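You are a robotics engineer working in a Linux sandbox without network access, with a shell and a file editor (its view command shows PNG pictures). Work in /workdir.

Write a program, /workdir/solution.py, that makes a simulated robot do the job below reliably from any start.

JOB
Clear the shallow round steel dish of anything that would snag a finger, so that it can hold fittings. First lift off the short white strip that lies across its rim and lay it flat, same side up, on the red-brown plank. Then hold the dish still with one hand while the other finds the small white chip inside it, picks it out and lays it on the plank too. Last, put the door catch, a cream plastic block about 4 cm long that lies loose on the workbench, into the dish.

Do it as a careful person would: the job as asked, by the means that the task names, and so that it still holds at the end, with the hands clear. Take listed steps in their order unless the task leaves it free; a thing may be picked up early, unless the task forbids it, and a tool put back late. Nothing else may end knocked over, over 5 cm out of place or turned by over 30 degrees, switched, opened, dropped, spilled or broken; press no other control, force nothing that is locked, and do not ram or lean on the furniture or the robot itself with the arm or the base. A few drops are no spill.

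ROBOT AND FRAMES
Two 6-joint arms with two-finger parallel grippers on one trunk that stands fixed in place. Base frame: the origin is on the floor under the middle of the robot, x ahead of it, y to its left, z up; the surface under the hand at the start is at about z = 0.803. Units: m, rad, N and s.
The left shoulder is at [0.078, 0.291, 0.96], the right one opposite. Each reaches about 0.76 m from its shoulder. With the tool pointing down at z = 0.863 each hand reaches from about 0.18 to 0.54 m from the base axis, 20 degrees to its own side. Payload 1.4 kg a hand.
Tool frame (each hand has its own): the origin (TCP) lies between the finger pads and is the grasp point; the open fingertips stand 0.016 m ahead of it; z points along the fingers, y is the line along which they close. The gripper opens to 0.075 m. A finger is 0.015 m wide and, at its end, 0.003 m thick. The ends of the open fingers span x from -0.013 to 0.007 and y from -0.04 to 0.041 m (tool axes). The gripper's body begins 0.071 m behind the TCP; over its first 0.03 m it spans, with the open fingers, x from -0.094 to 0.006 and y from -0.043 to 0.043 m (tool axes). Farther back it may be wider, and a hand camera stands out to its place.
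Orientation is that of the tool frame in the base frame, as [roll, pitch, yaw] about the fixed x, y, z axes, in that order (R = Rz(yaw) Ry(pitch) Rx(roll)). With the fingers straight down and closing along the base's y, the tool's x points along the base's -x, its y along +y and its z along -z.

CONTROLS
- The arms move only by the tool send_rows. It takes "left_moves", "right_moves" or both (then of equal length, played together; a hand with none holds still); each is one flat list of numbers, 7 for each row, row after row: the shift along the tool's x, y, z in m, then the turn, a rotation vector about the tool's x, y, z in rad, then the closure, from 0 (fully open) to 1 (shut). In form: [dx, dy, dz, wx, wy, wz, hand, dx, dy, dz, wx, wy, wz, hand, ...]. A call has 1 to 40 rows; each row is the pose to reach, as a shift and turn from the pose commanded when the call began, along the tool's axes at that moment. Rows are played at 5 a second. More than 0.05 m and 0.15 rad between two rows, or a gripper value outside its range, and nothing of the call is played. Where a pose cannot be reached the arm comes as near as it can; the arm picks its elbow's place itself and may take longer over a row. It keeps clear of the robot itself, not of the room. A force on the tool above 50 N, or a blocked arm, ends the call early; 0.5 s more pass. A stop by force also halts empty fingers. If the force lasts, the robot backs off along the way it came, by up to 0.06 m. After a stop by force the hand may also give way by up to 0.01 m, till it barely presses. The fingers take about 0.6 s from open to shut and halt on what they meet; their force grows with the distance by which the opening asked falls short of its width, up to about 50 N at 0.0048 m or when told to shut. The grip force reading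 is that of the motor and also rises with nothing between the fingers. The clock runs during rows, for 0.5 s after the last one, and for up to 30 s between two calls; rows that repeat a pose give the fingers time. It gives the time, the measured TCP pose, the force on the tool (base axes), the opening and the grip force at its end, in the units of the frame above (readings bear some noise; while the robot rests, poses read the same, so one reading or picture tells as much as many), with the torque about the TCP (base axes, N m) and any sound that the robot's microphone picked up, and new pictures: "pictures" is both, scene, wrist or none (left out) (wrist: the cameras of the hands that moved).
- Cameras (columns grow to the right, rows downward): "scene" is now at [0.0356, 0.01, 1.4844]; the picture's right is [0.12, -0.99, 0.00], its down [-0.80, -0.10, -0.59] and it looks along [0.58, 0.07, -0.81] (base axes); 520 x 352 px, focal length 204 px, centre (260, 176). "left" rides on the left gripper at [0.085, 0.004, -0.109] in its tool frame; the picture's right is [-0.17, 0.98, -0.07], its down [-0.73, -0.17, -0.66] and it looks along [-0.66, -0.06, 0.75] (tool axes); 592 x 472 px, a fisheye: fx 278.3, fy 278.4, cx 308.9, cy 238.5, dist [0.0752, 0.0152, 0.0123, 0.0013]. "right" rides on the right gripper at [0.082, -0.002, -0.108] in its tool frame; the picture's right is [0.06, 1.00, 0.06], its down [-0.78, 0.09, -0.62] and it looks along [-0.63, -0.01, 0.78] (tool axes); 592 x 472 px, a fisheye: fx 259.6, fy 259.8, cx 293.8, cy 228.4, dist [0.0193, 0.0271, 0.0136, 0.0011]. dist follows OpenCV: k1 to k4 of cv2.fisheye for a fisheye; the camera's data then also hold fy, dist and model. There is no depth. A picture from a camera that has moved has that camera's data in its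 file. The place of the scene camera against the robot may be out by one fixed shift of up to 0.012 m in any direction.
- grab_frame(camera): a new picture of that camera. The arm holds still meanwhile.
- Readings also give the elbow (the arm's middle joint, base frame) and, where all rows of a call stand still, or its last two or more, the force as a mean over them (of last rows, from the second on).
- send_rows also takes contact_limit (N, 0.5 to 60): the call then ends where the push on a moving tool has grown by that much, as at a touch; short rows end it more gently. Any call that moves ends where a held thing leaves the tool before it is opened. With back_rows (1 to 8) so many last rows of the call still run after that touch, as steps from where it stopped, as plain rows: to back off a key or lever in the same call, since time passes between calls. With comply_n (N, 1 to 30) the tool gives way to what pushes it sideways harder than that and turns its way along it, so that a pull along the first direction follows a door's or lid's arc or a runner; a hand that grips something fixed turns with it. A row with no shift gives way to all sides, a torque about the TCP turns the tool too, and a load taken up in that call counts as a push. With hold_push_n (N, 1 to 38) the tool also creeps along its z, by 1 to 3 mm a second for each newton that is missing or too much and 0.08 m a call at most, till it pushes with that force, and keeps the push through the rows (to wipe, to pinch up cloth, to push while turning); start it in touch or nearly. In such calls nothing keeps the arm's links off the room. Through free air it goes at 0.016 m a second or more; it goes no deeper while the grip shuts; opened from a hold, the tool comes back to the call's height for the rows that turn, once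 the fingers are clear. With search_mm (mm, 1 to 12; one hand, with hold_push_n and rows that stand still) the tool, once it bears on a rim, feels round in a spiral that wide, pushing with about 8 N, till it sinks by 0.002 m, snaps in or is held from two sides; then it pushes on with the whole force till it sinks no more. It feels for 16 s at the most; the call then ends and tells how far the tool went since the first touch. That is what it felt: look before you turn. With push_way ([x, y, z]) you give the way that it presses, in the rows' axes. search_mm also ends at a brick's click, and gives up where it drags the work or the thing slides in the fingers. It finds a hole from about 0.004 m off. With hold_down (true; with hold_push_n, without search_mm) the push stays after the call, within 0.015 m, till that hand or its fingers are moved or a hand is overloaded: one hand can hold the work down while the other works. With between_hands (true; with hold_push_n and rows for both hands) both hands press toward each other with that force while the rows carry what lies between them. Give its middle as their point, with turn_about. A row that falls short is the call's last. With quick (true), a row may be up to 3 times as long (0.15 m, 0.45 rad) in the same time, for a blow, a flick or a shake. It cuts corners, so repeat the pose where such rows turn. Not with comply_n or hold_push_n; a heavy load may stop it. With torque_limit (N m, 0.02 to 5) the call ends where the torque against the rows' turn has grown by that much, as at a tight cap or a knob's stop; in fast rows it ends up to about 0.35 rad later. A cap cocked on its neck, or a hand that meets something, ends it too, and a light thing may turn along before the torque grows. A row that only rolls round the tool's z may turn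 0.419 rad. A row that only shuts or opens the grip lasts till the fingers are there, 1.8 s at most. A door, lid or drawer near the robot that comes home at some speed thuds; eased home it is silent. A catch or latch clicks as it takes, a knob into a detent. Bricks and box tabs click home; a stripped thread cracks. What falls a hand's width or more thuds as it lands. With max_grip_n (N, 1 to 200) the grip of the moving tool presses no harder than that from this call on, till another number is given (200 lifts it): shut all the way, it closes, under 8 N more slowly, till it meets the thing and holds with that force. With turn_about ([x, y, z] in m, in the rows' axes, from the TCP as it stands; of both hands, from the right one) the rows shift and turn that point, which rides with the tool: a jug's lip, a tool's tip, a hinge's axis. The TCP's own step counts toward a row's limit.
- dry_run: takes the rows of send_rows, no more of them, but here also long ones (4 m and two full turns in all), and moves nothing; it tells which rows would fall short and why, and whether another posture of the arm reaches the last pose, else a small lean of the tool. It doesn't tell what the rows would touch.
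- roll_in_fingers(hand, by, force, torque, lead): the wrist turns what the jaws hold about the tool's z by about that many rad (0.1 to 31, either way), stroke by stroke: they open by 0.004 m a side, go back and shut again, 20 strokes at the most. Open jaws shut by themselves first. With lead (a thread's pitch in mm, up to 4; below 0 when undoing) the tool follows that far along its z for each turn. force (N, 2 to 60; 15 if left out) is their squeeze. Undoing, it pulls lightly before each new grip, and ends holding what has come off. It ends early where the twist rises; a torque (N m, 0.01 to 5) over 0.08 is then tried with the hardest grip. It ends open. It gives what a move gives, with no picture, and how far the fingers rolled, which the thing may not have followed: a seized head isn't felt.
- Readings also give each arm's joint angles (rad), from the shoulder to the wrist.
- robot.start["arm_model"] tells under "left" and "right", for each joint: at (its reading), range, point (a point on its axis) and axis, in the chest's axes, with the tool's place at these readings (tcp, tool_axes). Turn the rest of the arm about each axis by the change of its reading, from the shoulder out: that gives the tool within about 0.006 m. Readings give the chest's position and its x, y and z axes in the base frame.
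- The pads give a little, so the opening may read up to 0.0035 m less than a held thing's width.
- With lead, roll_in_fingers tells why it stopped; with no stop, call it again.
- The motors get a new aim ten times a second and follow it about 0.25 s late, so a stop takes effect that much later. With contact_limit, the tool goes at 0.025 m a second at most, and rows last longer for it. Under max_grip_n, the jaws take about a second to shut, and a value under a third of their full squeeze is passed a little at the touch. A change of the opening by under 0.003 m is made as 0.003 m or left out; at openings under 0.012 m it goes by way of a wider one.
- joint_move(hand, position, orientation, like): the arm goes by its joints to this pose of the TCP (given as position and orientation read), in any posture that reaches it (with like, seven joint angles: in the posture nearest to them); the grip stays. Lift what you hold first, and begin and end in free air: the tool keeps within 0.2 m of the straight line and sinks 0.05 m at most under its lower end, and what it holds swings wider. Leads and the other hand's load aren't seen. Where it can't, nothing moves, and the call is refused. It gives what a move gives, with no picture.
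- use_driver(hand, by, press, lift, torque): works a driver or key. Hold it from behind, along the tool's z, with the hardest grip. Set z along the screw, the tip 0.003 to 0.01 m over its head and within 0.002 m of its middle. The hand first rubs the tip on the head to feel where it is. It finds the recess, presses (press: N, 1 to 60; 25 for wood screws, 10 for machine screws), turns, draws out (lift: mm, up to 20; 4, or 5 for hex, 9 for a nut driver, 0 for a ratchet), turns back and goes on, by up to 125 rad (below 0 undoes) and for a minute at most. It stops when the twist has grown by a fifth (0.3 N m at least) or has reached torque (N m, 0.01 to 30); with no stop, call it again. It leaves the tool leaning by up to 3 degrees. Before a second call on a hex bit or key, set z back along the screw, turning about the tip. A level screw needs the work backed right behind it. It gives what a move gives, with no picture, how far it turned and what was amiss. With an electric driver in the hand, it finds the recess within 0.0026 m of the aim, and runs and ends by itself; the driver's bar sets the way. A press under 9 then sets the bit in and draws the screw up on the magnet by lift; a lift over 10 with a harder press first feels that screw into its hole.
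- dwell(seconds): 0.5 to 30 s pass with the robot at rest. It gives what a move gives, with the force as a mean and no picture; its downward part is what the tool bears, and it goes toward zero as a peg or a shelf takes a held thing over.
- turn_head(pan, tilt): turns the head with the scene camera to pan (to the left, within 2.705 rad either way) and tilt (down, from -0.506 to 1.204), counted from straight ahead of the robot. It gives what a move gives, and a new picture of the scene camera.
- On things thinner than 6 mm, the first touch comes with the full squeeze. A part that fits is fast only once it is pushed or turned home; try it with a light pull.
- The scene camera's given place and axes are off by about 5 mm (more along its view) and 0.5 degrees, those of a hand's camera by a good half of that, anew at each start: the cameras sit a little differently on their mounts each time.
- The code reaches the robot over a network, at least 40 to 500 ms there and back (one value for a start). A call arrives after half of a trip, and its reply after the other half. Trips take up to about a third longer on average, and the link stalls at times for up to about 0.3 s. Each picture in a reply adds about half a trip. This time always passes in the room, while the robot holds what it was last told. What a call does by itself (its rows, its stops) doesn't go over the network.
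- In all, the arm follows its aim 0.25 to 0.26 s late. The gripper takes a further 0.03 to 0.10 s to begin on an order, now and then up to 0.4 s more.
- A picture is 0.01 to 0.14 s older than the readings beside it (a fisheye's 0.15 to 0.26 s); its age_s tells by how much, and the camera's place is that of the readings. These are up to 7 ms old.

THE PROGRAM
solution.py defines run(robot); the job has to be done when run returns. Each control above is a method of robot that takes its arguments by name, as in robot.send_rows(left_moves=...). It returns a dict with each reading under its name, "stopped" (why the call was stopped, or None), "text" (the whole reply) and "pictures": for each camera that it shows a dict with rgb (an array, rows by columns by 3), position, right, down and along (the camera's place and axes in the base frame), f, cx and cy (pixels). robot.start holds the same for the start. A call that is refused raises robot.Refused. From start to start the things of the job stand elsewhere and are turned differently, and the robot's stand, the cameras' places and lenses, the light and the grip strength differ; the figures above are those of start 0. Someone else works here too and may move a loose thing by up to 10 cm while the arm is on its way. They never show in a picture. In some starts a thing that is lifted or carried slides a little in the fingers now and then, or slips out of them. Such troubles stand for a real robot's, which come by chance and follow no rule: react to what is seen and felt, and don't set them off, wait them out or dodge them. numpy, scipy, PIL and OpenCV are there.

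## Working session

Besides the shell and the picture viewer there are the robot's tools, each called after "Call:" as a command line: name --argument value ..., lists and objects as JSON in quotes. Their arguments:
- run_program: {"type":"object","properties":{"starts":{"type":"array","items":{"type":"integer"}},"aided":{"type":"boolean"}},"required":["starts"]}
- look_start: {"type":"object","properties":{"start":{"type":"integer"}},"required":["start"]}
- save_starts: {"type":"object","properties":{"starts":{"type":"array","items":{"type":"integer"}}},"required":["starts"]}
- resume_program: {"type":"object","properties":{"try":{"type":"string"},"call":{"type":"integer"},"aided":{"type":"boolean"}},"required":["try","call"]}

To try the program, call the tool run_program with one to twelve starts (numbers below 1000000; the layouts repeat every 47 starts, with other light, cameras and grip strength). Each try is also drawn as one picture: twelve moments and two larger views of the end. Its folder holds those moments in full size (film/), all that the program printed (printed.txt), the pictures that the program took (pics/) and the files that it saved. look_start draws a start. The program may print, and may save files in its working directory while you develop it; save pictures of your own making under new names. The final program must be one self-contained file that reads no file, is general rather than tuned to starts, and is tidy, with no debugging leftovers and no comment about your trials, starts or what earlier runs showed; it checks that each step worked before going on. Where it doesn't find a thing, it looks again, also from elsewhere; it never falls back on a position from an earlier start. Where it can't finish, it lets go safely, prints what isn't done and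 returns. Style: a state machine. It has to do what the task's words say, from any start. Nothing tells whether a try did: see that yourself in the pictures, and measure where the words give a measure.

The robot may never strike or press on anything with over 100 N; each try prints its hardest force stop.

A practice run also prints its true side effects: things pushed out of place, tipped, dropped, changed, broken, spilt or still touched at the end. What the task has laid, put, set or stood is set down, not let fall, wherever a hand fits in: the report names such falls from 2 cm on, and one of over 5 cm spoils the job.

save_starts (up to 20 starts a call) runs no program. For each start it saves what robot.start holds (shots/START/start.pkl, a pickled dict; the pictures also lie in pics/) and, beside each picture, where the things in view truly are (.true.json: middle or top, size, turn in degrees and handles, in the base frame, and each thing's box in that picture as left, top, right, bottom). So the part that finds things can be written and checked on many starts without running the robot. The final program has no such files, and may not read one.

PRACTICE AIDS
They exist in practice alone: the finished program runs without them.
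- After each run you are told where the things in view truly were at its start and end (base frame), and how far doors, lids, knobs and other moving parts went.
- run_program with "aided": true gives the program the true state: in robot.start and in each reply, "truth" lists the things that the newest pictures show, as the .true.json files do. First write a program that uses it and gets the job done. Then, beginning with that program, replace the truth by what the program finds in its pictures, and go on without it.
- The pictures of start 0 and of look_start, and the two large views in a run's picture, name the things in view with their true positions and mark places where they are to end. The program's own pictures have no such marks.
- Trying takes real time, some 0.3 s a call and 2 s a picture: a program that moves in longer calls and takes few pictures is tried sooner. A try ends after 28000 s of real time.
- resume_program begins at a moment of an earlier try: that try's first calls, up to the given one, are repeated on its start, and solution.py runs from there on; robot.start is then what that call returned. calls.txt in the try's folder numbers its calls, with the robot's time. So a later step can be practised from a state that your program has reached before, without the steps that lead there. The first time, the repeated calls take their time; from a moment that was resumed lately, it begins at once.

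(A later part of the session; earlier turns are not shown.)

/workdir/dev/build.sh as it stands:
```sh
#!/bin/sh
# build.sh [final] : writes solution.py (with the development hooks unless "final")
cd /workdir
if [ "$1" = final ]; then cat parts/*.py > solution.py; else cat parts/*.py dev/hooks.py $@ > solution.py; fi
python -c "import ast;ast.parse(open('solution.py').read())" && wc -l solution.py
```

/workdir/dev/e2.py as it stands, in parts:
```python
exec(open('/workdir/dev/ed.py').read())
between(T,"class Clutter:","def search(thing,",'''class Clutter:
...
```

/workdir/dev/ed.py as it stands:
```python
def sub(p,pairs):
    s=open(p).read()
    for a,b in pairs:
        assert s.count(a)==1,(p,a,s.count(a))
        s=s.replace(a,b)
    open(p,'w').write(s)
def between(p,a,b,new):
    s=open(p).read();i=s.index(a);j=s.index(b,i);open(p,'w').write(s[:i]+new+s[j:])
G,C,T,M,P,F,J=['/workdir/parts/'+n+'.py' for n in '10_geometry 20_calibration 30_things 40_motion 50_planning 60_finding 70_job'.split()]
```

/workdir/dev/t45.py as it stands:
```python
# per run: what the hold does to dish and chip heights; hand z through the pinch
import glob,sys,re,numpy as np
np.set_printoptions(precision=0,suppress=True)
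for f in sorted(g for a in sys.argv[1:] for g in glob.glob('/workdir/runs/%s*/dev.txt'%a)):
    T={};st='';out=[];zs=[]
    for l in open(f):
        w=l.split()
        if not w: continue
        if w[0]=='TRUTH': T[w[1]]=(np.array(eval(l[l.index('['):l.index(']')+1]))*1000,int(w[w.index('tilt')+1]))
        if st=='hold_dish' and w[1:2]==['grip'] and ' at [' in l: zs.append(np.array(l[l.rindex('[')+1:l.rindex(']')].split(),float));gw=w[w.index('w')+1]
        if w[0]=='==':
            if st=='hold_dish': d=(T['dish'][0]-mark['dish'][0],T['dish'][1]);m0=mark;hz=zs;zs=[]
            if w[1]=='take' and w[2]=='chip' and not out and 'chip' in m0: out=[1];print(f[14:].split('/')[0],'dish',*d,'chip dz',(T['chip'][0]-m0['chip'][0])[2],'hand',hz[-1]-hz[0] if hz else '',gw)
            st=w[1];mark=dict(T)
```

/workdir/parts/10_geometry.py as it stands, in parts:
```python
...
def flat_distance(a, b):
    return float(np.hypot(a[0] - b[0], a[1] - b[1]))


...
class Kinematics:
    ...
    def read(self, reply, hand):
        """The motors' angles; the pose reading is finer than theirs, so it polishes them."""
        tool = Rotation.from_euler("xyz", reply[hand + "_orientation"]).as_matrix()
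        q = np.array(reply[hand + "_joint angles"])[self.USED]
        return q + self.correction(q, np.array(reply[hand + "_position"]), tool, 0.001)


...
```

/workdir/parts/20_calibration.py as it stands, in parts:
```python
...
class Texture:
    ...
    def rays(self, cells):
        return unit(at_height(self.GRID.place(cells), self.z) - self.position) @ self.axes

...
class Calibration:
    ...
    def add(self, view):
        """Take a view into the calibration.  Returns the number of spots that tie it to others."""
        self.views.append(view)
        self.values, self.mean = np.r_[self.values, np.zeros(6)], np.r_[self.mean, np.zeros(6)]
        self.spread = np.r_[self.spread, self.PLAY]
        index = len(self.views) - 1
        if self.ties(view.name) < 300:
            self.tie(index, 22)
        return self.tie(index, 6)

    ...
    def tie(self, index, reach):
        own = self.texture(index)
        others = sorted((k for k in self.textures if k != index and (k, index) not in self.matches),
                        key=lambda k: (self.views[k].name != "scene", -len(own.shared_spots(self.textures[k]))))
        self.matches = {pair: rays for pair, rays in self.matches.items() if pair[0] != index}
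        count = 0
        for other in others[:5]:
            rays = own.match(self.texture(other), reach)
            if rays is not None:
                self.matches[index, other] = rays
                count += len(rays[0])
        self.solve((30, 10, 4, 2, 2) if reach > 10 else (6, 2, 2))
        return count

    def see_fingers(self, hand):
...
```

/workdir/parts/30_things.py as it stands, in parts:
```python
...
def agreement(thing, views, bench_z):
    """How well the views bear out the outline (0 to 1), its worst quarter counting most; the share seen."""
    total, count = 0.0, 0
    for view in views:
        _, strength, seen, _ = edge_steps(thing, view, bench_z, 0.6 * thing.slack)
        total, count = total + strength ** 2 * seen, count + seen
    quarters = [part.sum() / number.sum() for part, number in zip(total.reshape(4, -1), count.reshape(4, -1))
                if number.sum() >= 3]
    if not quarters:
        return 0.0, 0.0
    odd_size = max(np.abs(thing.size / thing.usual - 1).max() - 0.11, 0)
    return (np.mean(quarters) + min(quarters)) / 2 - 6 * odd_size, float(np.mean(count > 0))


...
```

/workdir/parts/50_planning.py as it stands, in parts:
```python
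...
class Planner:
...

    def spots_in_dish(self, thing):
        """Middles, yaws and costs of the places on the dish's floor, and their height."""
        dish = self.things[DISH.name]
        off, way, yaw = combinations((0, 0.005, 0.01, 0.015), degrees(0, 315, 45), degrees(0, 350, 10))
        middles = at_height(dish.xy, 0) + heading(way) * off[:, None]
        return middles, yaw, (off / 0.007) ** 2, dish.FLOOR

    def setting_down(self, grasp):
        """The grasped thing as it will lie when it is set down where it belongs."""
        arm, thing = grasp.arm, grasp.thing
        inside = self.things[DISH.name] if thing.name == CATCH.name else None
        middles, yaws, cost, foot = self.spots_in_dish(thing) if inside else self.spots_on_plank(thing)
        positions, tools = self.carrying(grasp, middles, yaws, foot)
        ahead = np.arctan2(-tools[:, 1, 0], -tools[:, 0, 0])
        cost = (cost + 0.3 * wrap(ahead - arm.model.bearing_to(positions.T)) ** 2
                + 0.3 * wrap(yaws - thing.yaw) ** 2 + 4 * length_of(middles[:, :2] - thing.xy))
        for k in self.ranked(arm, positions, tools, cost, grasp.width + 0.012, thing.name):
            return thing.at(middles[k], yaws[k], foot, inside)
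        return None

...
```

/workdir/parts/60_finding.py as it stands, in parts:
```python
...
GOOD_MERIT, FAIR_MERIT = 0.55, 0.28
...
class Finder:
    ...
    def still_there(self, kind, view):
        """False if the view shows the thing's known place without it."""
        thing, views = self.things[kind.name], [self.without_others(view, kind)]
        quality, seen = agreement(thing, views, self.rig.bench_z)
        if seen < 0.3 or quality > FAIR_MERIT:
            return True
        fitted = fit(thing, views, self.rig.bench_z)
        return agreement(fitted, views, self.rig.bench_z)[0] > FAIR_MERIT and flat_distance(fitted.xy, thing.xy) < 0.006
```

```bash
cd /workdir && cat > /tmp/e.py <<'EOF'
exec(open('/workdir/dev/ed.py').read())
sub(P,[('def spots_in_dish(self, thing):','def spots_in_dish(self):'),('self.spots_in_dish(thing)','self.spots_in_dish()')])
sub(C,[('"""Take a view into the calibration.  Returns the number of spots that tie it to others."""','"""Take a view into the calibration, tied to others by the spots that they share."""'),
('        return self.tie(index, 6)','        self.tie(index, 6)'),
('        count = 0\n        for other in others','        for other in others'),
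('                count += len(rays[0])\n',''),
('        return count\n','')])
sub(F,[('''        return agreement(fitted, views, self.rig.bench_z)[0] > FAIR_MERIT and flat_distance(fitted.xy, thing.xy) < 0.006
''','''        quality, _ = agreement(fitted, views, self.rig.bench_z)
        return quality > FAIR_MERIT and flat_distance(fitted.xy, thing.xy) < 0.006
''')])
EOF
python /tmp/e.py && dev/build.sh
```

```text
1822 solution.py
```

Call:
run_program --starts '[470,471,472,473,474,475,476,478,479,480,481,482]' --aided true

```text
start 470: the program ran to its end; ended at 398 s after 165 calls; force stops 0; side effects: none; picture: runs/019_start470/film.png
truly, at the start (base frame, m): short trim strip middle [0.495, 0.116, 0.843], turned 96.0 degrees; hardwood plank middle [0.529, -0.198, 0.812], turned 44.0 degrees; steel parts dish middle [0.495, 0.116, 0.821], turned 96.0 degrees; plastic chip middle [0.497, 0.092, 0.808], turned 96.0 degrees; door catch middle [0.461, 0.243, 0.813], turned -176.0 degrees; screw tub middle [0.509, -0.526, 0.845], turned 56.0 degrees; yellow duster middle [0.522, -0.714, 0.804], its own corners [[0.677, -0.825, 0.804], [0.635, -0.569, 0.804], [0.375, -0.608, 0.804], [0.417, -0.864, 0.804]], 100% lying open; hand brush middle [0.753, -0.61, 0.842], turned 106.0 degrees
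truly, at the end (base frame, m): short trim strip middle [0.53, -0.199, 0.823], turned 42.0 degrees; hardwood plank middle [0.529, -0.198, 0.812], turned 44.0 degrees; steel parts dish middle [0.495, 0.117, 0.821], turned 94.0 degrees; plastic chip middle [0.63, -0.102, 0.822], turned 87.0 degrees; door catch middle [0.495, 0.115, 0.817], turned 130.0 degrees; screw tub middle [0.509, -0.526, 0.845], turned 56.0 degrees
Done: the strip and the chip lie on the plank, the door catch in the dish.

start 471: the program ran to its end; ended at 336 s after 147 calls; force stops 0; side effects: none; picture: runs/019_start471/film.png
truly, at the start (base frame, m): short trim strip middle [0.489, -0.009, 0.837], turned 94.0 degrees; hardwood plank middle [0.574, -0.303, 0.808], turned -13.0 degrees; steel parts dish middle [0.489, -0.009, 0.817], turned 94.0 degrees; plastic chip middle [0.491, -0.032, 0.805], turned 94.0 degrees; door catch middle [0.354, 0.211, 0.809], turned -95.0 degrees
truly, at the end (base frame, m): short trim strip middle [0.574, -0.305, 0.819], turned -13.0 degrees; hardwood plank middle [0.576, -0.304, 0.808], turned -13.0 degrees; steel parts dish middle [0.488, -0.009, 0.817], turned 93.0 degrees; plastic chip middle [0.436, -0.276, 0.818], turned 46.0 degrees; door catch middle [0.487, -0.009, 0.813], turned -109.0 degrees; screw tub middle [0.479, -0.635, 0.842], turned 93.0 degrees
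Done: the strip and the chip lie on the plank, the door catch in the dish.

start 472: the program ran to its end; ended at 378 s after 157 calls; force stops 0; side effects: none; picture: runs/019_start472/film.png
truly, at the start (base frame, m): short trim strip middle [0.422, -0.057, 0.84], turned 89.0 degrees; hardwood plank middle [0.387, -0.343, 0.811], turned -71.0 degrees; steel parts dish middle [0.423, -0.057, 0.819], turned 89.0 degrees; plastic chip middle [0.422, -0.08, 0.807], turned 89.0 degrees; door catch middle [0.349, 0.066, 0.812], turned 28.0 degrees; bottle cap middle [0.665, 0.229, 0.945], turned -77.0 degrees; refill bottle middle [0.665, 0.229, 0.876], turned -77.0 degrees; cordless blower middle [0.576, 0.556, 0.901], turned 140.0 degrees
truly, at the end (base frame, m): short trim strip middle [0.384, -0.336, 0.823], turned 104.0 degrees; hardwood plank middle [0.388, -0.344, 0.811], turned -71.0 degrees; steel parts dish middle [0.424, -0.057, 0.819], turned 91.0 degrees; plastic chip middle [0.339, -0.203, 0.822], turned 64.0 degrees; door catch middle [0.423, -0.056, 0.816], turned 41.0 degrees; screw tub middle [0.362, -0.673, 0.844], turned 45.0 degrees; cordless blower middle [0.576, 0.556, 0.901], turned 140.0 degrees
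truly, parts that move: spray button slides from 0 (shut) to 4 (open) mm: -0 at the start, -0 to -0 on the way, -0 at the end
take: the door catch is no longer where it was
Done: the strip and the chip lie on the plank, the door catch in the dish.

start 473: the program ran to its end; ended at 362 s after 154 calls; force stops 0; side effects: none; picture: runs/019_start473/film.png
truly, at the start (base frame, m): short trim strip middle [0.458, -0.06, 0.839], turned 84.0 degrees; hardwood plank middle [0.393, -0.356, 0.81], turned 96.0 degrees; steel parts dish middle [0.458, -0.06, 0.818], turned 84.0 degrees; plastic chip middle [0.455, -0.083, 0.806], turned 84.0 degrees; door catch middle [0.457, 0.127, 0.813], turned -32.0 degrees
truly, at the end (base frame, m): short trim strip middle [0.39, -0.347, 0.821], turned 97.0 degrees; hardwood plank middle [0.393, -0.356, 0.81], turned 96.0 degrees; steel parts dish middle [0.465, -0.06, 0.818], turned 89.0 degrees; plastic chip middle [0.375, -0.218, 0.82], turned 52.0 degrees; door catch middle [0.459, -0.057, 0.817], turned -120.0 degrees; screw tub middle [0.395, -0.65, 0.844], turned 79.0 degrees; yellow duster middle [0.305, -0.877, 0.802], its own corners [[0.433, -1.019, 0.802], [0.448, -0.759, 0.802], [0.185, -0.741, 0.802], [0.171, -1.001, 0.802]], 100% lying open
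truly, parts that move: blower trigger slides from 0 (shut) to 7 (open) mm: -0 at the start, -0 to -0 on the way, -0 at the end; battery release button slides from 0 (shut) to 4 (open) mm: -0 at the start, -0 to -0 on the way, -0 at the end
Done: the strip and the chip lie on the plank, the door catch in the dish.

start 474: the program ran to its end; ended at 380 s after 157 calls; force stops 0; side effects: none; picture: runs/019_start474/film.png
truly, at the start (base frame, m): short trim strip middle [0.511, -0.005, 0.838], turned 96.0 degrees; hardwood plank middle [0.565, -0.296, 0.806], turned -62.0 degrees; steel parts dish middle [0.511, -0.005, 0.816], turned 96.0 degrees; door catch middle [0.374, 0.253, 0.809], turned 84.0 degrees
truly, at the end (base frame, m): short trim strip middle [0.553, -0.284, 0.817], turned 113.0 degrees; hardwood plank middle [0.565, -0.296, 0.806], turned -62.0 degrees; steel parts dish middle [0.51, -0.004, 0.816], turned 95.0 degrees; plastic chip middle [0.493, -0.169, 0.816], turned 103.0 degrees; door catch middle [0.501, -0.007, 0.813], turned 60.0 degrees; cordless blower middle [0.528, 0.714, 0.897], turned 145.0 degrees
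truly, parts that move: blower trigger slides from 0 (shut) to 7 (open) mm: -0 at the start, -0 to -0 on the way, -0 at the end
Done: the strip and the chip lie on the plank, the door catch in the dish.

start 475: the program ran to its end; ended at 373 s after 164 calls; force stops 0; side effects: none; picture: runs/019_start475/film.png
truly, at the start (base frame, m): short trim strip middle [0.511, 0.03, 0.847], turned 86.0 degrees; hardwood plank middle [0.404, -0.246, 0.818], turned 100.0 degrees; steel parts dish middle [0.511, 0.03, 0.826], turned 86.0 degrees; plastic chip middle [0.509, 0.007, 0.814], turned 86.0 degrees; door catch middle [0.441, 0.264, 0.82], turned -73.0 degrees; screw tub middle [0.435, -0.598, 0.852], turned 38.0 degrees
truly, at the end (base frame, m): short trim strip middle [0.402, -0.237, 0.829], turned 100.0 degrees; hardwood plank middle [0.404, -0.246, 0.818], turned 100.0 degrees; steel parts dish middle [0.515, 0.031, 0.826], turned 90.0 degrees; door catch middle [0.511, 0.028, 0.824], turned -110.0 degrees; screw tub middle [0.435, -0.598, 0.852], turned 38.0 degrees; yellow duster middle [0.393, -0.793, 0.81], its own corners [[0.527, -0.929, 0.81], [0.53, -0.669, 0.81], [0.267, -0.662, 0.81], [0.264, -0.922, 0.81]], 100% lying open
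truly, parts that move: battery release button slides from 0 (shut) to 4 (open) mm: -0 at the start, -0 to -0 on the way, -0 at the end
Done: the strip and the chip lie on the plank, the door catch in the dish.

start 476: the program ran to its end; ended at 350 s after 155 calls; force stops 0; side effects: none; picture: runs/019_start476/film.png
truly, at the start (base frame, m): short trim strip middle [0.433, -0.053, 0.843], turned 88.0 degrees; hardwood plank middle [0.417, -0.356, 0.814], turned 92.0 degrees; steel parts dish middle [0.433, -0.053, 0.823], turned 88.0 degrees; plastic chip middle [0.432, -0.076, 0.811], turned 88.0 degrees; door catch middle [0.343, 0.132, 0.817], turned 100.0 degrees; bottle cap middle [0.662, 0.263, 0.949], turned -67.0 degrees; refill bottle middle [0.662, 0.263, 0.879], turned -67.0 degrees; battery release button middle [0.666, 0.537, 0.966], slid to -0.0 (shut 0.0, open 0.004); blower trigger middle [0.59, 0.637, 0.964], slid to -0.0 (shut 0.0, open 0.007); large battery pack middle [0.671, 0.53, 0.908], turned 37.0 degrees
truly, at the end (base frame, m): short trim strip middle [0.415, -0.333, 0.826], turned 91.0 degrees; hardwood plank middle [0.417, -0.356, 0.814], turned 92.0 degrees; steel parts dish middle [0.435, -0.049, 0.823], turned 90.0 degrees; plastic chip middle [0.411, -0.205, 0.825], turned 77.0 degrees; door catch middle [0.433, -0.049, 0.821], turned 70.0 degrees; screw tub middle [0.42, -0.694, 0.848], turned 38.0 degrees
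truly, parts that move: battery release button slides from 0 (shut) to 4 (open) mm: -0 at the start, -0 to -0 on the way, -0 at the end; blower trigger slides from 0 (shut) to 7 (open) mm: -0 at the start, -0 to -0 on the way, -0 at the end; charge gauge key slides from 0 (shut) to 2 (open) mm: -0 at the start, -0 to -0 on the way, -0 at the end
Done: the strip and the chip lie on the plank, the door catch in the dish.

start 478: the program ran to its end; ended at 360 s after 155 calls; force stops 0; side effects: none; picture: runs/019_start478/film.png
truly, at the start (base frame, m): short trim strip middle [0.49, 0.075, 0.835], turned 84.0 degrees; hardwood plank middle [0.43, -0.205, 0.805], turned -61.0 degrees; steel parts dish middle [0.49, 0.075, 0.814], turned 84.0 degrees; plastic chip middle [0.487, 0.052, 0.802], turned 84.0 degrees; door catch middle [0.433, 0.188, 0.808], turned 54.0 degrees
truly, at the end (base frame, m): short trim strip middle [0.42, -0.188, 0.817], turned 119.0 degrees; hardwood plank middle [0.429, -0.206, 0.805], turned -61.0 degrees; steel parts dish middle [0.494, 0.077, 0.814], turned 86.0 degrees; plastic chip middle [0.488, -0.309, 0.816], turned 45.0 degrees; door catch middle [0.492, 0.075, 0.812], turned 61.0 degrees; screw tub middle [0.437, -0.551, 0.839], turned 132.0 degrees; yellow duster middle [0.336, -0.741, 0.797], its own corners [[0.464, -0.883, 0.798], [0.478, -0.623, 0.797], [0.216, -0.605, 0.797], [0.201, -0.865, 0.797]], 100% lying open
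truly, parts that move: battery release button slides from 0 (shut) to 4 (open) mm: -0 at the start, -0 to -0 on the way, -0 at the end
Done: the strip and the chip lie on the plank, the door catch in the dish.

start 479: the program ran to its end; ended at 349 s after 153 calls; force stops 0; side effects: none; picture: runs/019_start479/film.png
truly, at the start (base frame, m): short trim strip middle [0.483, -0.006, 0.834], turned 95.0 degrees; hardwood plank middle [0.483, -0.328, 0.805], turned -7.0 degrees; steel parts dish middle [0.483, -0.006, 0.814], turned 95.0 degrees; plastic chip middle [0.485, -0.029, 0.802], turned 95.0 degrees; door catch middle [0.353, 0.056, 0.807], turned 42.0 degrees
truly, at the end (base frame, m): short trim strip middle [0.481, -0.325, 0.816], turned -7.0 degrees; hardwood plank middle [0.483, -0.328, 0.805], turned -7.0 degrees; steel parts dish middle [0.485, -0.006, 0.814], turned 96.0 degrees; plastic chip middle [0.35, -0.307, 0.815], turned 37.0 degrees; door catch middle [0.484, -0.006, 0.811], turned 50.0 degrees; screw tub middle [0.522, -0.61, 0.839], turned 64.0 degrees
Done: the strip and the chip lie on the plank, the door catch in the dish.

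start 480: the program ran to its end; ended at 391 s after 161 calls; force stops 0; side effects: none; picture: runs/019_start480/film.png
truly, at the start (base frame, m): short trim strip middle [0.478, 0.064, 0.833], turned 92.0 degrees; hardwood plank middle [0.402, -0.186, 0.803], turned -140.0 degrees; steel parts dish middle [0.478, 0.064, 0.812], turned 92.0 degrees; plastic chip middle [0.479, 0.041, 0.8], turned 92.0 degrees; door catch middle [0.485, 0.297, 0.805], turned -139.0 degrees
truly, at the end (base frame, m): short trim strip middle [0.401, -0.186, 0.815], turned 41.0 degrees; hardwood plank middle [0.402, -0.186, 0.803], turned -140.0 degrees; steel parts dish middle [0.476, 0.064, 0.812], turned 91.0 degrees; plastic chip middle [0.5, -0.101, 0.813], turned 56.0 degrees; door catch middle [0.478, 0.062, 0.809], turned -130.0 degrees; screw tub middle [0.526, -0.535, 0.837], turned 62.0 degrees; yellow duster middle [0.452, -0.766, 0.795], its own corners [[0.6, -0.887, 0.795], [0.574, -0.628, 0.795], [0.312, -0.65, 0.795], [0.338, -0.909, 0.795]], 100% lying open
truly, parts that move: blower trigger slides from 0 (shut) to 7 (open) mm: -0 at the start, -0 to -0 on the way, -0 at the end
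Done: the strip and the chip lie on the plank, the door catch in the dish.

start 481: the program ran to its end; ended at 373 s after 152 calls; force stops 0; side effects: none; picture: runs/019_start481/film.png
truly, at the start (base frame, m): short trim strip middle [0.494, 0.044, 0.829], turned 92.0 degrees; hardwood plank middle [0.463, -0.256, 0.799], turned -119.0 degrees; steel parts dish middle [0.494, 0.044, 0.808], turned 92.0 degrees; plastic chip middle [0.495, 0.02, 0.795], turned 92.0 degrees; door catch middle [0.346, 0.148, 0.801], turned -122.0 degrees
truly, at the end (base frame, m): short trim strip middle [0.464, -0.245, 0.811], turned 62.0 degrees; hardwood plank middle [0.463, -0.256, 0.799], turned -119.0 degrees; steel parts dish middle [0.493, 0.043, 0.808], turned 92.0 degrees; plastic chip middle [0.526, -0.134, 0.81], turned 61.0 degrees; door catch middle [0.493, 0.041, 0.804], turned -119.0 degrees; screw tub middle [0.522, -0.556, 0.833], turned 122.0 degrees; yellow duster middle [0.458, -0.786, 0.791], its own corners [[0.605, -0.908, 0.791], [0.583, -0.649, 0.791], [0.32, -0.668, 0.791], [0.343, -0.927, 0.791]], 100% lying open
Done: the strip and the chip lie on the plank, the door catch in the dish.

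start 482: the program ran to its end; ended at 367 s after 159 calls; force stops 0; side effects: none; picture: runs/019_start482/film.png
truly, at the start (base frame, m): short trim strip middle [0.485, -0.064, 0.844], turned 84.0 degrees; hardwood plank middle [0.386, -0.266, 0.814], turned 179.0 degrees; steel parts dish middle [0.485, -0.064, 0.823], turned 84.0 degrees; plastic chip middle [0.483, -0.087, 0.81], turned 84.0 degrees; door catch middle [0.52, 0.18, 0.817], turned -41.0 degrees; bottle cap middle [0.724, 0.205, 0.949], turned -80.0 degrees
truly, at the end (base frame, m): short trim strip middle [0.387, -0.266, 0.825], turned 0.0 degrees; hardwood plank middle [0.386, -0.268, 0.814], turned 179.0 degrees; steel parts dish middle [0.491, -0.064, 0.823], turned 89.0 degrees; plastic chip middle [0.525, -0.266, 0.824], turned 60.0 degrees; door catch middle [0.477, -0.056, 0.821], turned -118.0 degrees; screw tub middle [0.395, -0.666, 0.848], turned 72.0 degrees
truly, parts that move: blower trigger slides from 0 (shut) to 7 (open) mm: -0 at the start, -0 to -0 on the way, -0 at the end; spray button slides from 0 (shut) to 4 (open) mm: -0 at the start, -0 to -0 on the way, -0 at the end
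Done: the strip and the chip lie on the plank, the door catch in the dish.
```

```bash
cd /workdir; timeout 200 python dev/sum.py 019; grep -n "TRUTH chip\|FOUND chip\|still chip" runs/019_start475/dev.txt; timeout 100 python dev/t45.py 019
```

```text
019_start470 take-strip[2 1 0] t1 w20.1 fall4 hold[0 0 0] t0 take-chip[1 2 0] t0 w17.1 fall0 take-catch[0 0 0] t0 w20.3 fall0 LOW
019_start471 take-strip[0 0 0] t0 w18.6 fall3 hold[-1 0 0] t0 take-chip[1 1 0] t0 w18.0 fall0 take-catch[-1 0 1] t0 w18.0 fall2 LOW
019_start472 take-strip[0 0 0] t0 w18.8 fall4 hold[1 0 1] t1 take-chip[1 0 -1] t0 w17.2 fall0 take-catch[69 -1 0] t0 w take-catch[-1 0 0] t0 w18.8 fall0 LOW catch:0.00/0.01/1.00
019_start473 take-strip[0 0 0] t0 w18.7 fall7 hold[5 1 1] t1 take-chip[2 1 -1] t0 w15.7 fall0 take-catch[-1 0 0] t0 w19.6 fall0 LOW
019_start474 take-strip[1 0 3] t0 w20.4 fall6 hold[-1 0 1] t0 take-chip[1 0 1] t0 w16.8 fall0 take-catch[0 -1 0] t0 w18.3 fall0 LOW dish:0.25/1.00/0.83
019_start475 take-strip[1 0 0] t0 w18.9 fall7 hold[4 0 2] t2 take-chip[1 2 -1] t1 w16.1 fall1 take-catch[-2 2 1] t0 w19.1 fall1 LOW dish:0.45/0.46/0.75
019_start476 take-strip[-1 0 0] t0 w18.9 fall7 hold[1 4 0] t0 take-chip[1 1 0] t0 w16.8 fall0 take-catch[0 2 0] t0 w19.5 fall0 LOW strip:0.41/0.71/1.00
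019_start478 take-strip[0 0 1] t0 w18.7 fall4 hold[2 2 1] t1 take-chip[1 1 -1] t1 w18.0 fall0 take-catch[0 -1 0] t0 w20.9 fall0 LOW
019_start479 take-strip[1 0 2] t0 w18.6 fall4 hold[2 0 0] t1 take-chip[0 0 0] t0 w15.6 fall0 take-catch[0 -1 0] t0 w21.0 fall0 LOW
019_start480 take-strip[1 1 0] t0 w19.0 fall0 hold[-1 0 0] t0 take-chip[1 0 0] t0 w17.5 fall1 take-catch[0 0 0] t0 w18.5 fall0 LOW dish:0.47/0.53/0.77
019_start481 take-strip[-3 0 0] t0 w19.4 fall4 hold[-1 -1 1] t0 take-chip[0 0 0] t0 w16.2 fall0 take-catch[0 0 0] t0 w20.9 fall7 LOW strip:0.22/1.00/1.00
019_start482 take-strip[-1 0 0] t0 w19.1 fall7 hold[5 -1 2] t2 take-chip[2 1 -1] t1 w16.8 fall0 take-catch[0 0 0] t0 w21.0 fall1 LOW
4:      TRUTH chip [0.509, 0.007, 0.814] 86.0 tilt 0 [0.813, 0.816] [0.017, 0.017, 0.003]
117:      TRUTH chip [0.51, 0.008, 0.814] 86.0 tilt 0 [0.813, 0.816] 
120:      TRUTH chip [0.514, 0.007, 0.816] 97.0 tilt 2 [0.814, 0.818] 
123:      TRUTH chip [0.515, 0.007, 0.816] 97.0 tilt 2 [0.814, 0.817] 
134:   FOUND chip xy [514.6   3.5] yaw 7.4 size [17.8 18.   3. ] foot 4.0 slope 0.00  ERR [-0.4 -3.5] yaw 0.4
143:      TRUTH chip [0.515, 0.007, 0.815] 97.0 tilt 1 [0.814, 0.817] 
146:      TRUTH chip [0.516, 0.009, 0.815] 89.0 tilt 1 [0.813, 0.817] 
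149:      TRUTH chip [0.515, 0.004, 0.859] 89.0 tilt 1 [0.857, 0.861] 
152:      TRUTH chip [0.38, -0.108, 0.862] 51.0 tilt 1 [0.86, 0.864] 
157:      TRUTH chip [0.38, -0.108, 0.838] 51.0 tilt 1 [0.836, 0.839] 
159:      TRUTH chip [0.38, -0.108, 0.832] 51.0 tilt 1 [0.83, 0.834] 
160:      TRUTH chip [0.38, -0.108, 0.831] 51.0 tilt 1 [0.829, 0.833] 
161:      TRUTH chip [0.38, -0.108, 0.829] 51.0 tilt 1 [0.828, 0.831] 
162:      TRUTH chip [0.38, -0.108, 0.828] 51.0 tilt 1 [0.826, 0.829] 
163:      TRUTH chip [0.382, -0.107, 0.828] 51.0 tilt 1 [0.826, 0.829] 
164:      TRUTH chip [0.383, -0.107, 0.828] 51.0 tilt 1 [0.826, 0.829] 
166:      TRUTH chip [0.383, -0.107, 0.827] 51.0 tilt 0 [0.826, 0.829] 
178:   FOUND chip xy [ 381.3 -111.2] yaw 51.5 size [17.7 17.7  3. ] foot 17.7 slope 0.00  ERR [-1.7 -4.2] yaw 0.5
256:      still chip True before 1.00 1.00 after 1.00 1.00 shift [-0.4  0.5]
019_start470 dish [0. 0. 0.] 0 chip dz 0.0 hand [1. 0. 0.] 3.4
019_start471 dish [-1.  0.  0.] 0 chip dz 0.0 hand [ 0. -1. -0.] 3.2
019_start472 dish [1. 0. 1.] 1 chip dz 1.0 hand [ 2. -2.  0.] 2.4
019_start473 dish [5. 1. 1.] 1 chip dz 1.0 hand [ 1. -1.  0.] 2.9
019_start474 dish [-1.  0.  1.] 0 chip dz 0.0 hand [ 0. -1.  1.] 3.6
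019_start475 dish [4. 0. 2.] 2 chip dz 2.0 hand [ 0. -1.  1.] 2.5
019_start476 dish [1. 4. 0.] 0 chip dz 0.0 hand [-1.  0. -0.] 2.7
019_start478 dish [2. 2. 1.] 1 chip dz 1.0 hand [ 1. -1.  1.] 3.6
019_start479 dish [2. 0. 0.] 1 chip dz 0.0 hand [ 1. -1.  0.] 3.6
019_start480 dish [-1.  0.  0.] 0 chip dz 0.0 hand [0. 0. 0.] 2.7
019_start481 dish [-1. -1.  1.] 0 chip dz 1.0 hand [ 0. -0. -0.] 2.5
019_start482 dish [ 5. -1.  2.] 2 chip dz 2.0 hand [ 1. -2.  1.] 2.7
```

View /workdir/runs/019_start475/film.png

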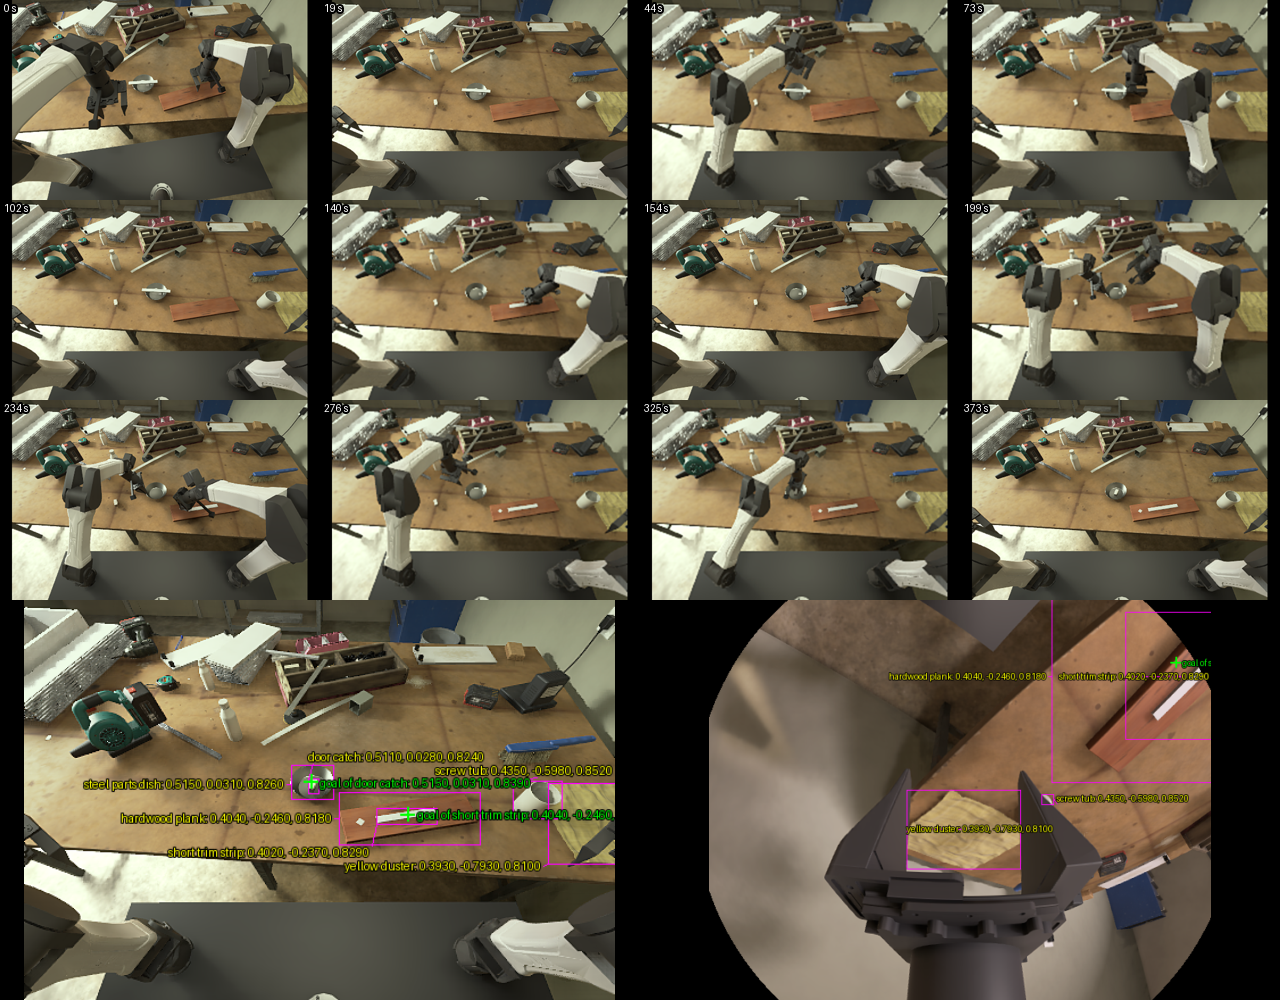

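Call:
run_program --starts '[483,485,486,487,488,489,491,493,494,495,496,497]' --aided true

```text
start 483: the program ran to its end; ended at 382 s after 163 calls; force stops 0; side effects: none; picture: runs/020_start483/film.png
truly, at the start (base frame, m): short trim strip middle [0.563, 0.081, 0.849], turned 96.0 degrees; hardwood plank middle [0.57, -0.211, 0.818], turned -62.0 degrees; steel parts dish middle [0.563, 0.081, 0.827], turned 96.0 degrees; plastic chip middle [0.566, 0.057, 0.815], turned 96.0 degrees; door catch middle [0.474, 0.283, 0.821], turned 132.0 degrees; screw tub middle [0.602, -0.513, 0.852], turned 76.0 degrees; refill bottle middle [0.742, 0.49, 0.883], turned -138.0 degrees; bottle cap middle [0.742, 0.49, 0.952], turned -138.0 degrees
truly, at the end (base frame, m): short trim strip middle [0.549, -0.171, 0.829], turned -57.0 degrees; hardwood plank middle [0.571, -0.212, 0.818], turned -62.0 degrees; steel parts dish middle [0.56, 0.082, 0.827], turned 95.0 degrees; plastic chip middle [0.616, -0.295, 0.828], turned 72.0 degrees; door catch middle [0.556, 0.09, 0.825], turned 71.0 degrees
truly, parts that move: battery release button slides from 0 (shut) to 4 (open) mm: -0 at the start, -0 to -0 on the way, -0 at the end
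Done: the strip and the chip lie on the plank, the door catch in the dish.

start 485: the program ran to its end; ended at 373 s after 159 calls; force stops 0; side effects: none; picture: runs/020_start485/film.png
truly, at the start (base frame, m): short trim strip middle [0.483, -0.011, 0.841], turned 89.0 degrees; hardwood plank middle [0.368, -0.315, 0.811], turned 52.0 degrees; steel parts dish middle [0.483, -0.011, 0.82], turned 89.0 degrees; plastic chip middle [0.483, -0.035, 0.808], turned 89.0 degrees; door catch middle [0.355, 0.157, 0.814], turned -180.0 degrees; bottle cap middle [0.702, 0.382, 0.946], turned -63.0 degrees; refill bottle middle [0.702, 0.382, 0.877], turned -63.0 degrees
truly, at the end (base frame, m): short trim strip middle [0.375, -0.311, 0.822], turned 52.0 degrees; hardwood plank middle [0.372, -0.317, 0.811], turned 52.0 degrees; steel parts dish middle [0.484, -0.012, 0.82], turned 90.0 degrees; plastic chip middle [0.454, -0.207, 0.821], turned 52.0 degrees; door catch middle [0.485, -0.015, 0.818], turned -139.0 degrees; screw tub middle [0.425, -0.647, 0.845], turned 43.0 degrees
Done: the strip and the chip lie on the plank, the door catch in the dish.

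start 486: the program ran to its end; ended at 386 s after 170 calls; force stops 0; side effects: none; picture: runs/020_start486/film.png
truly, at the start (base frame, m): short trim strip middle [0.475, -0.014, 0.841], turned 84.0 degrees; hardwood plank middle [0.468, -0.335, 0.81], turned -68.0 degrees; steel parts dish middle [0.475, -0.014, 0.819], turned 84.0 degrees; plastic chip middle [0.472, -0.039, 0.806], turned 84.0 degrees; door catch middle [0.426, 0.172, 0.811], turned -19.0 degrees; bottle cap middle [0.681, 0.268, 0.945], turned -126.0 degrees; refill bottle middle [0.681, 0.268, 0.875], turned -126.0 degrees
truly, at the end (base frame, m): short trim strip middle [0.463, -0.322, 0.821], turned 106.0 degrees; hardwood plank middle [0.47, -0.334, 0.81], turned -69.0 degrees; steel parts dish middle [0.48, -0.013, 0.819], turned 88.0 degrees; plastic chip middle [0.415, -0.203, 0.82], turned 96.0 degrees; door catch middle [0.48, -0.014, 0.815], turned -89.0 degrees; screw tub middle [0.346, -0.638, 0.844], turned 134.0 degrees; yellow duster middle [0.324, -0.831, 0.802], its own corners [[0.452, -0.973, 0.802], [0.466, -0.713, 0.802], [0.203, -0.696, 0.802], [0.19, -0.956, 0.802]], 100% lying open
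take: the door catch is no longer where it was
Done: the strip and the chip lie on the plank, the door catch in the dish.

start 487: the program ran to its end; ended at 436 s after 163 calls; force stops 0; side effects: none; picture: runs/020_start487/film.png
truly, at the start (base frame, m): short trim strip middle [0.576, 0.076, 0.841], turned 87.0 degrees; hardwood plank middle [0.467, -0.209, 0.812], turned -89.0 degrees; steel parts dish middle [0.576, 0.076, 0.82], turned 87.0 degrees; plastic chip middle [0.575, 0.052, 0.808], turned 87.0 degrees; door catch middle [0.48, 0.23, 0.814], turned -157.0 degrees; screw tub middle [0.463, -0.548, 0.845], turned 90.0 degrees
truly, at the end (base frame, m): short trim strip middle [0.465, -0.203, 0.823], turned 89.0 degrees; hardwood plank middle [0.467, -0.209, 0.812], turned -89.0 degrees; steel parts dish middle [0.579, 0.077, 0.82], turned 89.0 degrees; plastic chip middle [0.47, -0.071, 0.822], turned 121.0 degrees; door catch middle [0.566, 0.083, 0.818], turned -120.0 degrees; screw tub middle [0.463, -0.548, 0.845], turned 90.0 degrees; yellow duster middle [0.468, -0.748, 0.803], its own corners [[0.603, -0.883, 0.804], [0.603, -0.622, 0.804], [0.34, -0.619, 0.804], [0.34, -0.879, 0.804]], 100% lying open
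Done: the strip and the chip lie on the plank, the door catch in the dish.

start 488: the program ran to its end; ended at 371 s after 157 calls; force stops 0; side effects: none; picture: runs/020_start488/film.png
truly, at the start (base frame, m): short trim strip middle [0.473, 0.06, 0.843], turned 86.0 degrees; hardwood plank middle [0.476, -0.245, 0.814], turned 90.0 degrees; steel parts dish middle [0.473, 0.06, 0.822], turned 86.0 degrees; door catch middle [0.526, 0.288, 0.815], turned -45.0 degrees; screw tub middle [0.447, -0.529, 0.847], turned 66.0 degrees; hand brush middle [0.603, -0.7, 0.843], turned 96.0 degrees; steel tube offcut middle [0.783, -0.113, 0.832], turned 148.0 degrees
truly, at the end (base frame, m): short trim strip middle [0.478, -0.237, 0.826], turned 90.0 degrees; hardwood plank middle [0.479, -0.244, 0.814], turned 90.0 degrees; steel parts dish middle [0.479, 0.063, 0.822], turned 91.0 degrees; plastic chip middle [0.48, -0.109, 0.824], turned 89.0 degrees; door catch middle [0.48, 0.062, 0.819], turned -79.0 degrees; screw tub middle [0.447, -0.529, 0.847], turned 66.0 degrees; yellow duster middle [0.357, -0.763, 0.805], its own corners [[0.492, -0.899, 0.805], [0.494, -0.639, 0.805], [0.231, -0.633, 0.805], [0.229, -0.893, 0.805]], 100% lying open
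truly, parts that move: blower trigger slides from 0 (shut) to 7 (open) mm: -0 at the start, -0 to -0 on the way, -0 at the end
Done: the strip and the chip lie on the plank, the door catch in the dish.

start 489: the program ran to its end; ended at 405 s after 174 calls; force stops 0; side effects: none; picture: runs/020_start489/film.png
truly, at the start (base frame, m): short trim strip middle [0.45, 0.0, 0.832], turned 89.0 degrees; hardwood plank middle [0.364, -0.299, 0.803], turned 162.0 degrees; steel parts dish middle [0.45, 0.0, 0.812], turned 89.0 degrees; door catch middle [0.307, 0.177, 0.804], turned -152.0 degrees
truly, at the end (base frame, m): short trim strip middle [0.36, -0.3, 0.815], turned -17.0 degrees; hardwood plank middle [0.364, -0.299, 0.803], turned 162.0 degrees; steel parts dish middle [0.451, 0.0, 0.812], turned 90.0 degrees; plastic chip middle [0.228, -0.261, 0.814], turned 42.0 degrees; door catch middle [0.451, 0.0, 0.808], turned -140.0 degrees; screw tub middle [0.394, -0.639, 0.836], turned 65.0 degrees; yellow duster middle [0.37, -0.827, 0.795], its own corners [[0.51, -0.957, 0.795], [0.501, -0.697, 0.795], [0.238, -0.703, 0.795], [0.247, -0.963, 0.795]], 100% lying open
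truly, parts that move: blower trigger slides from 0 (shut) to 7 (open) mm: -0 at the start, -0 to -0 on the way, -0 at the end
take: the door catch is not in the fingers
Done: the strip and the chip lie on the plank, the door catch in the dish.

start 491: the program ran to its end; ended at 377 s after 165 calls; force stops 0; side effects: none; picture: runs/020_start491/film.png
truly, at the start (base frame, m): short trim strip middle [0.456, -0.016, 0.84], turned 93.0 degrees; hardwood plank middle [0.382, -0.241, 0.811], turned 29.0 degrees; steel parts dish middle [0.456, -0.016, 0.82], turned 93.0 degrees; plastic chip middle [0.457, -0.039, 0.807], turned 93.0 degrees; door catch middle [0.403, 0.219, 0.813], turned 146.0 degrees
truly, at the end (base frame, m): short trim strip middle [0.379, -0.24, 0.822], turned 29.0 degrees; hardwood plank middle [0.383, -0.242, 0.811], turned 29.0 degrees; steel parts dish middle [0.457, -0.016, 0.82], turned 93.0 degrees; plastic chip middle [0.492, -0.178, 0.821], turned 59.0 degrees; door catch middle [0.456, -0.017, 0.816], turned 90.0 degrees; screw tub middle [0.472, -0.598, 0.845], turned 141.0 degrees; blower trigger middle [0.524, 0.668, 0.961], slid to -0.0 (shut 0.0, open 0.007); charge gauge key middle [0.567, 0.55, 0.963], slid to -0.0 (shut 0.0, open 0.002); cordless blower middle [0.52, 0.675, 0.901], turned 30.0 degrees; battery release button middle [0.587, 0.559, 0.962], slid to -0.0 (shut 0.0, open 0.004); large battery pack middle [0.591, 0.552, 0.905], turned 30.0 degrees
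truly, parts that move: battery release button slides from 0 (shut) to 4 (open) mm: -0 at the start, -0 to -0 on the way, -0 at the end; blower trigger slides from 0 (shut) to 7 (open) mm: -0 at the start, -0 to -0 on the way, -0 at the end; charge gauge key slides from 0 (shut) to 2 (open) mm: -0 at the start, -0 to -0 on the way, -0 at the end
take: the door catch is no longer where it was
Done: the strip and the chip lie on the plank, the door catch in the dish.

start 493: the program ran to its end; ended at 374 s after 162 calls; force stops 0; side effects: none; picture: runs/020_start493/film.png
truly, at the start (base frame, m): short trim strip middle [0.498, 0.001, 0.845], turned 91.0 degrees; hardwood plank middle [0.474, -0.281, 0.815], turned -76.0 degrees; steel parts dish middle [0.498, 0.001, 0.824], turned 91.0 degrees; plastic chip middle [0.499, -0.023, 0.811], turned 91.0 degrees; door catch middle [0.503, 0.293, 0.817], turned -125.0 degrees
truly, at the end (base frame, m): short trim strip middle [0.47, -0.269, 0.827], turned 104.0 degrees; hardwood plank middle [0.474, -0.281, 0.815], turned -76.0 degrees; steel parts dish middle [0.497, 0.0, 0.824], turned 90.0 degrees; plastic chip middle [0.44, -0.145, 0.825], turned 89.0 degrees; door catch middle [0.495, -0.001, 0.821], turned -120.0 degrees; screw tub middle [0.54, -0.612, 0.848], turned 92.0 degrees
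truly, parts that move: blower trigger slides from 0 (shut) to 7 (open) mm: -0 at the start, -0 to -0 on the way, -0 at the end; battery release button slides from 0 (shut) to 4 (open) mm: -0 at the start, -0 to -0 on the way, -0 at the end
Done: the strip and the chip lie on the plank, the door catch in the dish.

start 494: the program ran to its end; ended at 401 s after 152 calls; force stops 0; side effects: none; picture: runs/020_start494/film.png
truly, at the start (base frame, m): short trim strip middle [0.45, -0.068, 0.845], turned 88.0 degrees; hardwood plank middle [0.417, -0.353, 0.816], turned -120.0 degrees; steel parts dish middle [0.45, -0.068, 0.825], turned 88.0 degrees; plastic chip middle [0.449, -0.092, 0.812], turned 88.0 degrees; door catch middle [0.369, 0.172, 0.818], turned 127.0 degrees; bottle cap middle [0.694, 0.292, 0.951], turned -155.0 degrees; refill bottle middle [0.694, 0.292, 0.881], turned -155.0 degrees
truly, at the end (base frame, m): short trim strip middle [0.419, -0.345, 0.827], turned 61.0 degrees; hardwood plank middle [0.417, -0.352, 0.816], turned -120.0 degrees; steel parts dish middle [0.453, -0.069, 0.825], turned 90.0 degrees; plastic chip middle [0.487, -0.235, 0.826], turned 45.0 degrees; door catch middle [0.443, -0.058, 0.822], turned 60.0 degrees; screw tub middle [0.375, -0.715, 0.85], turned 84.0 degrees
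truly, parts that move: blower trigger slides from 0 (shut) to 7 (open) mm: -0 at the start, -0 to -0 on the way, -0 at the end
Done: the strip and the chip lie on the plank, the door catch in the dish.

start 495: the program ran to its end; ended at 400 s after 166 calls; force stops 0; side effects: none; picture: runs/020_start495/film.png
truly, at the start (base frame, m): short trim strip middle [0.571, 0.041, 0.838], turned 96.0 degrees; hardwood plank middle [0.532, -0.163, 0.81], turned -21.0 degrees; steel parts dish middle [0.571, 0.041, 0.818], turned 96.0 degrees; plastic chip middle [0.573, 0.018, 0.806], turned 96.0 degrees; door catch middle [0.401, 0.237, 0.812], turned 119.0 degrees
truly, at the end (base frame, m): short trim strip middle [0.528, -0.166, 0.822], turned -20.0 degrees; hardwood plank middle [0.534, -0.162, 0.81], turned -21.0 degrees; steel parts dish middle [0.571, 0.044, 0.818], turned 96.0 degrees; door catch middle [0.567, 0.049, 0.816], turned 71.0 degrees; screw tub middle [0.571, -0.57, 0.843], turned 46.0 degrees
Done: the strip and the chip lie on the plank, the door catch in the dish.

start 496: the program ran to its end; ended at 384 s after 162 calls; force stops 0; side effects: none; picture: runs/020_start496/film.png
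truly, at the start (base frame, m): short trim strip middle [0.493, 0.064, 0.839], turned 96.0 degrees; hardwood plank middle [0.455, -0.146, 0.81], turned 143.0 degrees; steel parts dish middle [0.493, 0.064, 0.819], turned 96.0 degrees; door catch middle [0.393, 0.238, 0.813], turned 101.0 degrees; screw tub middle [0.519, -0.57, 0.844], turned 140.0 degrees
truly, at the end (base frame, m): short trim strip middle [0.449, -0.147, 0.822], turned -37.0 degrees; hardwood plank middle [0.455, -0.146, 0.81], turned 143.0 degrees; steel parts dish middle [0.494, 0.064, 0.819], turned 96.0 degrees; plastic chip middle [0.337, -0.063, 0.82], turned 82.0 degrees; door catch middle [0.493, 0.062, 0.817], turned 80.0 degrees; screw tub middle [0.519, -0.57, 0.844], turned 140.0 degrees
Done: the strip and the chip lie on the plank, the door catch in the dish.

start 497: the program ran to its end; ended at 393 s after 174 calls; force stops 0; side effects: none; picture: runs/020_start497/film.png
truly, at the start (base frame, m): short trim strip middle [0.456, -0.028, 0.833], turned 85.0 degrees; hardwood plank middle [0.411, -0.346, 0.804], turned 60.0 degrees; steel parts dish middle [0.456, -0.028, 0.813], turned 85.0 degrees; plastic chip middle [0.454, -0.051, 0.8], turned 85.0 degrees; door catch middle [0.376, 0.216, 0.805], turned -179.0 degrees
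truly, at the end (base frame, m): short trim strip middle [0.415, -0.337, 0.815], turned 60.0 degrees; hardwood plank middle [0.411, -0.346, 0.804], turned 60.0 degrees; steel parts dish middle [0.461, -0.027, 0.813], turned 90.0 degrees; plastic chip middle [0.48, -0.225, 0.813], turned 46.0 degrees; door catch middle [0.46, -0.027, 0.809], turned 100.0 degrees; screw tub middle [0.388, -0.643, 0.838], turned 122.0 degrees; yellow duster middle [0.319, -0.848, 0.796], its own corners [[0.45, -0.987, 0.796], [0.459, -0.727, 0.796], [0.197, -0.714, 0.796], [0.187, -0.974, 0.796]], 100% lying open
truly, parts that move: blower trigger slides from 0 (shut) to 7 (open) mm: -0 at the start, -0 to -0 on the way, -0 at the end
take: the door catch is no longer where it was
Done: the strip and the chip lie on the plank, the door catch in the dish.
```

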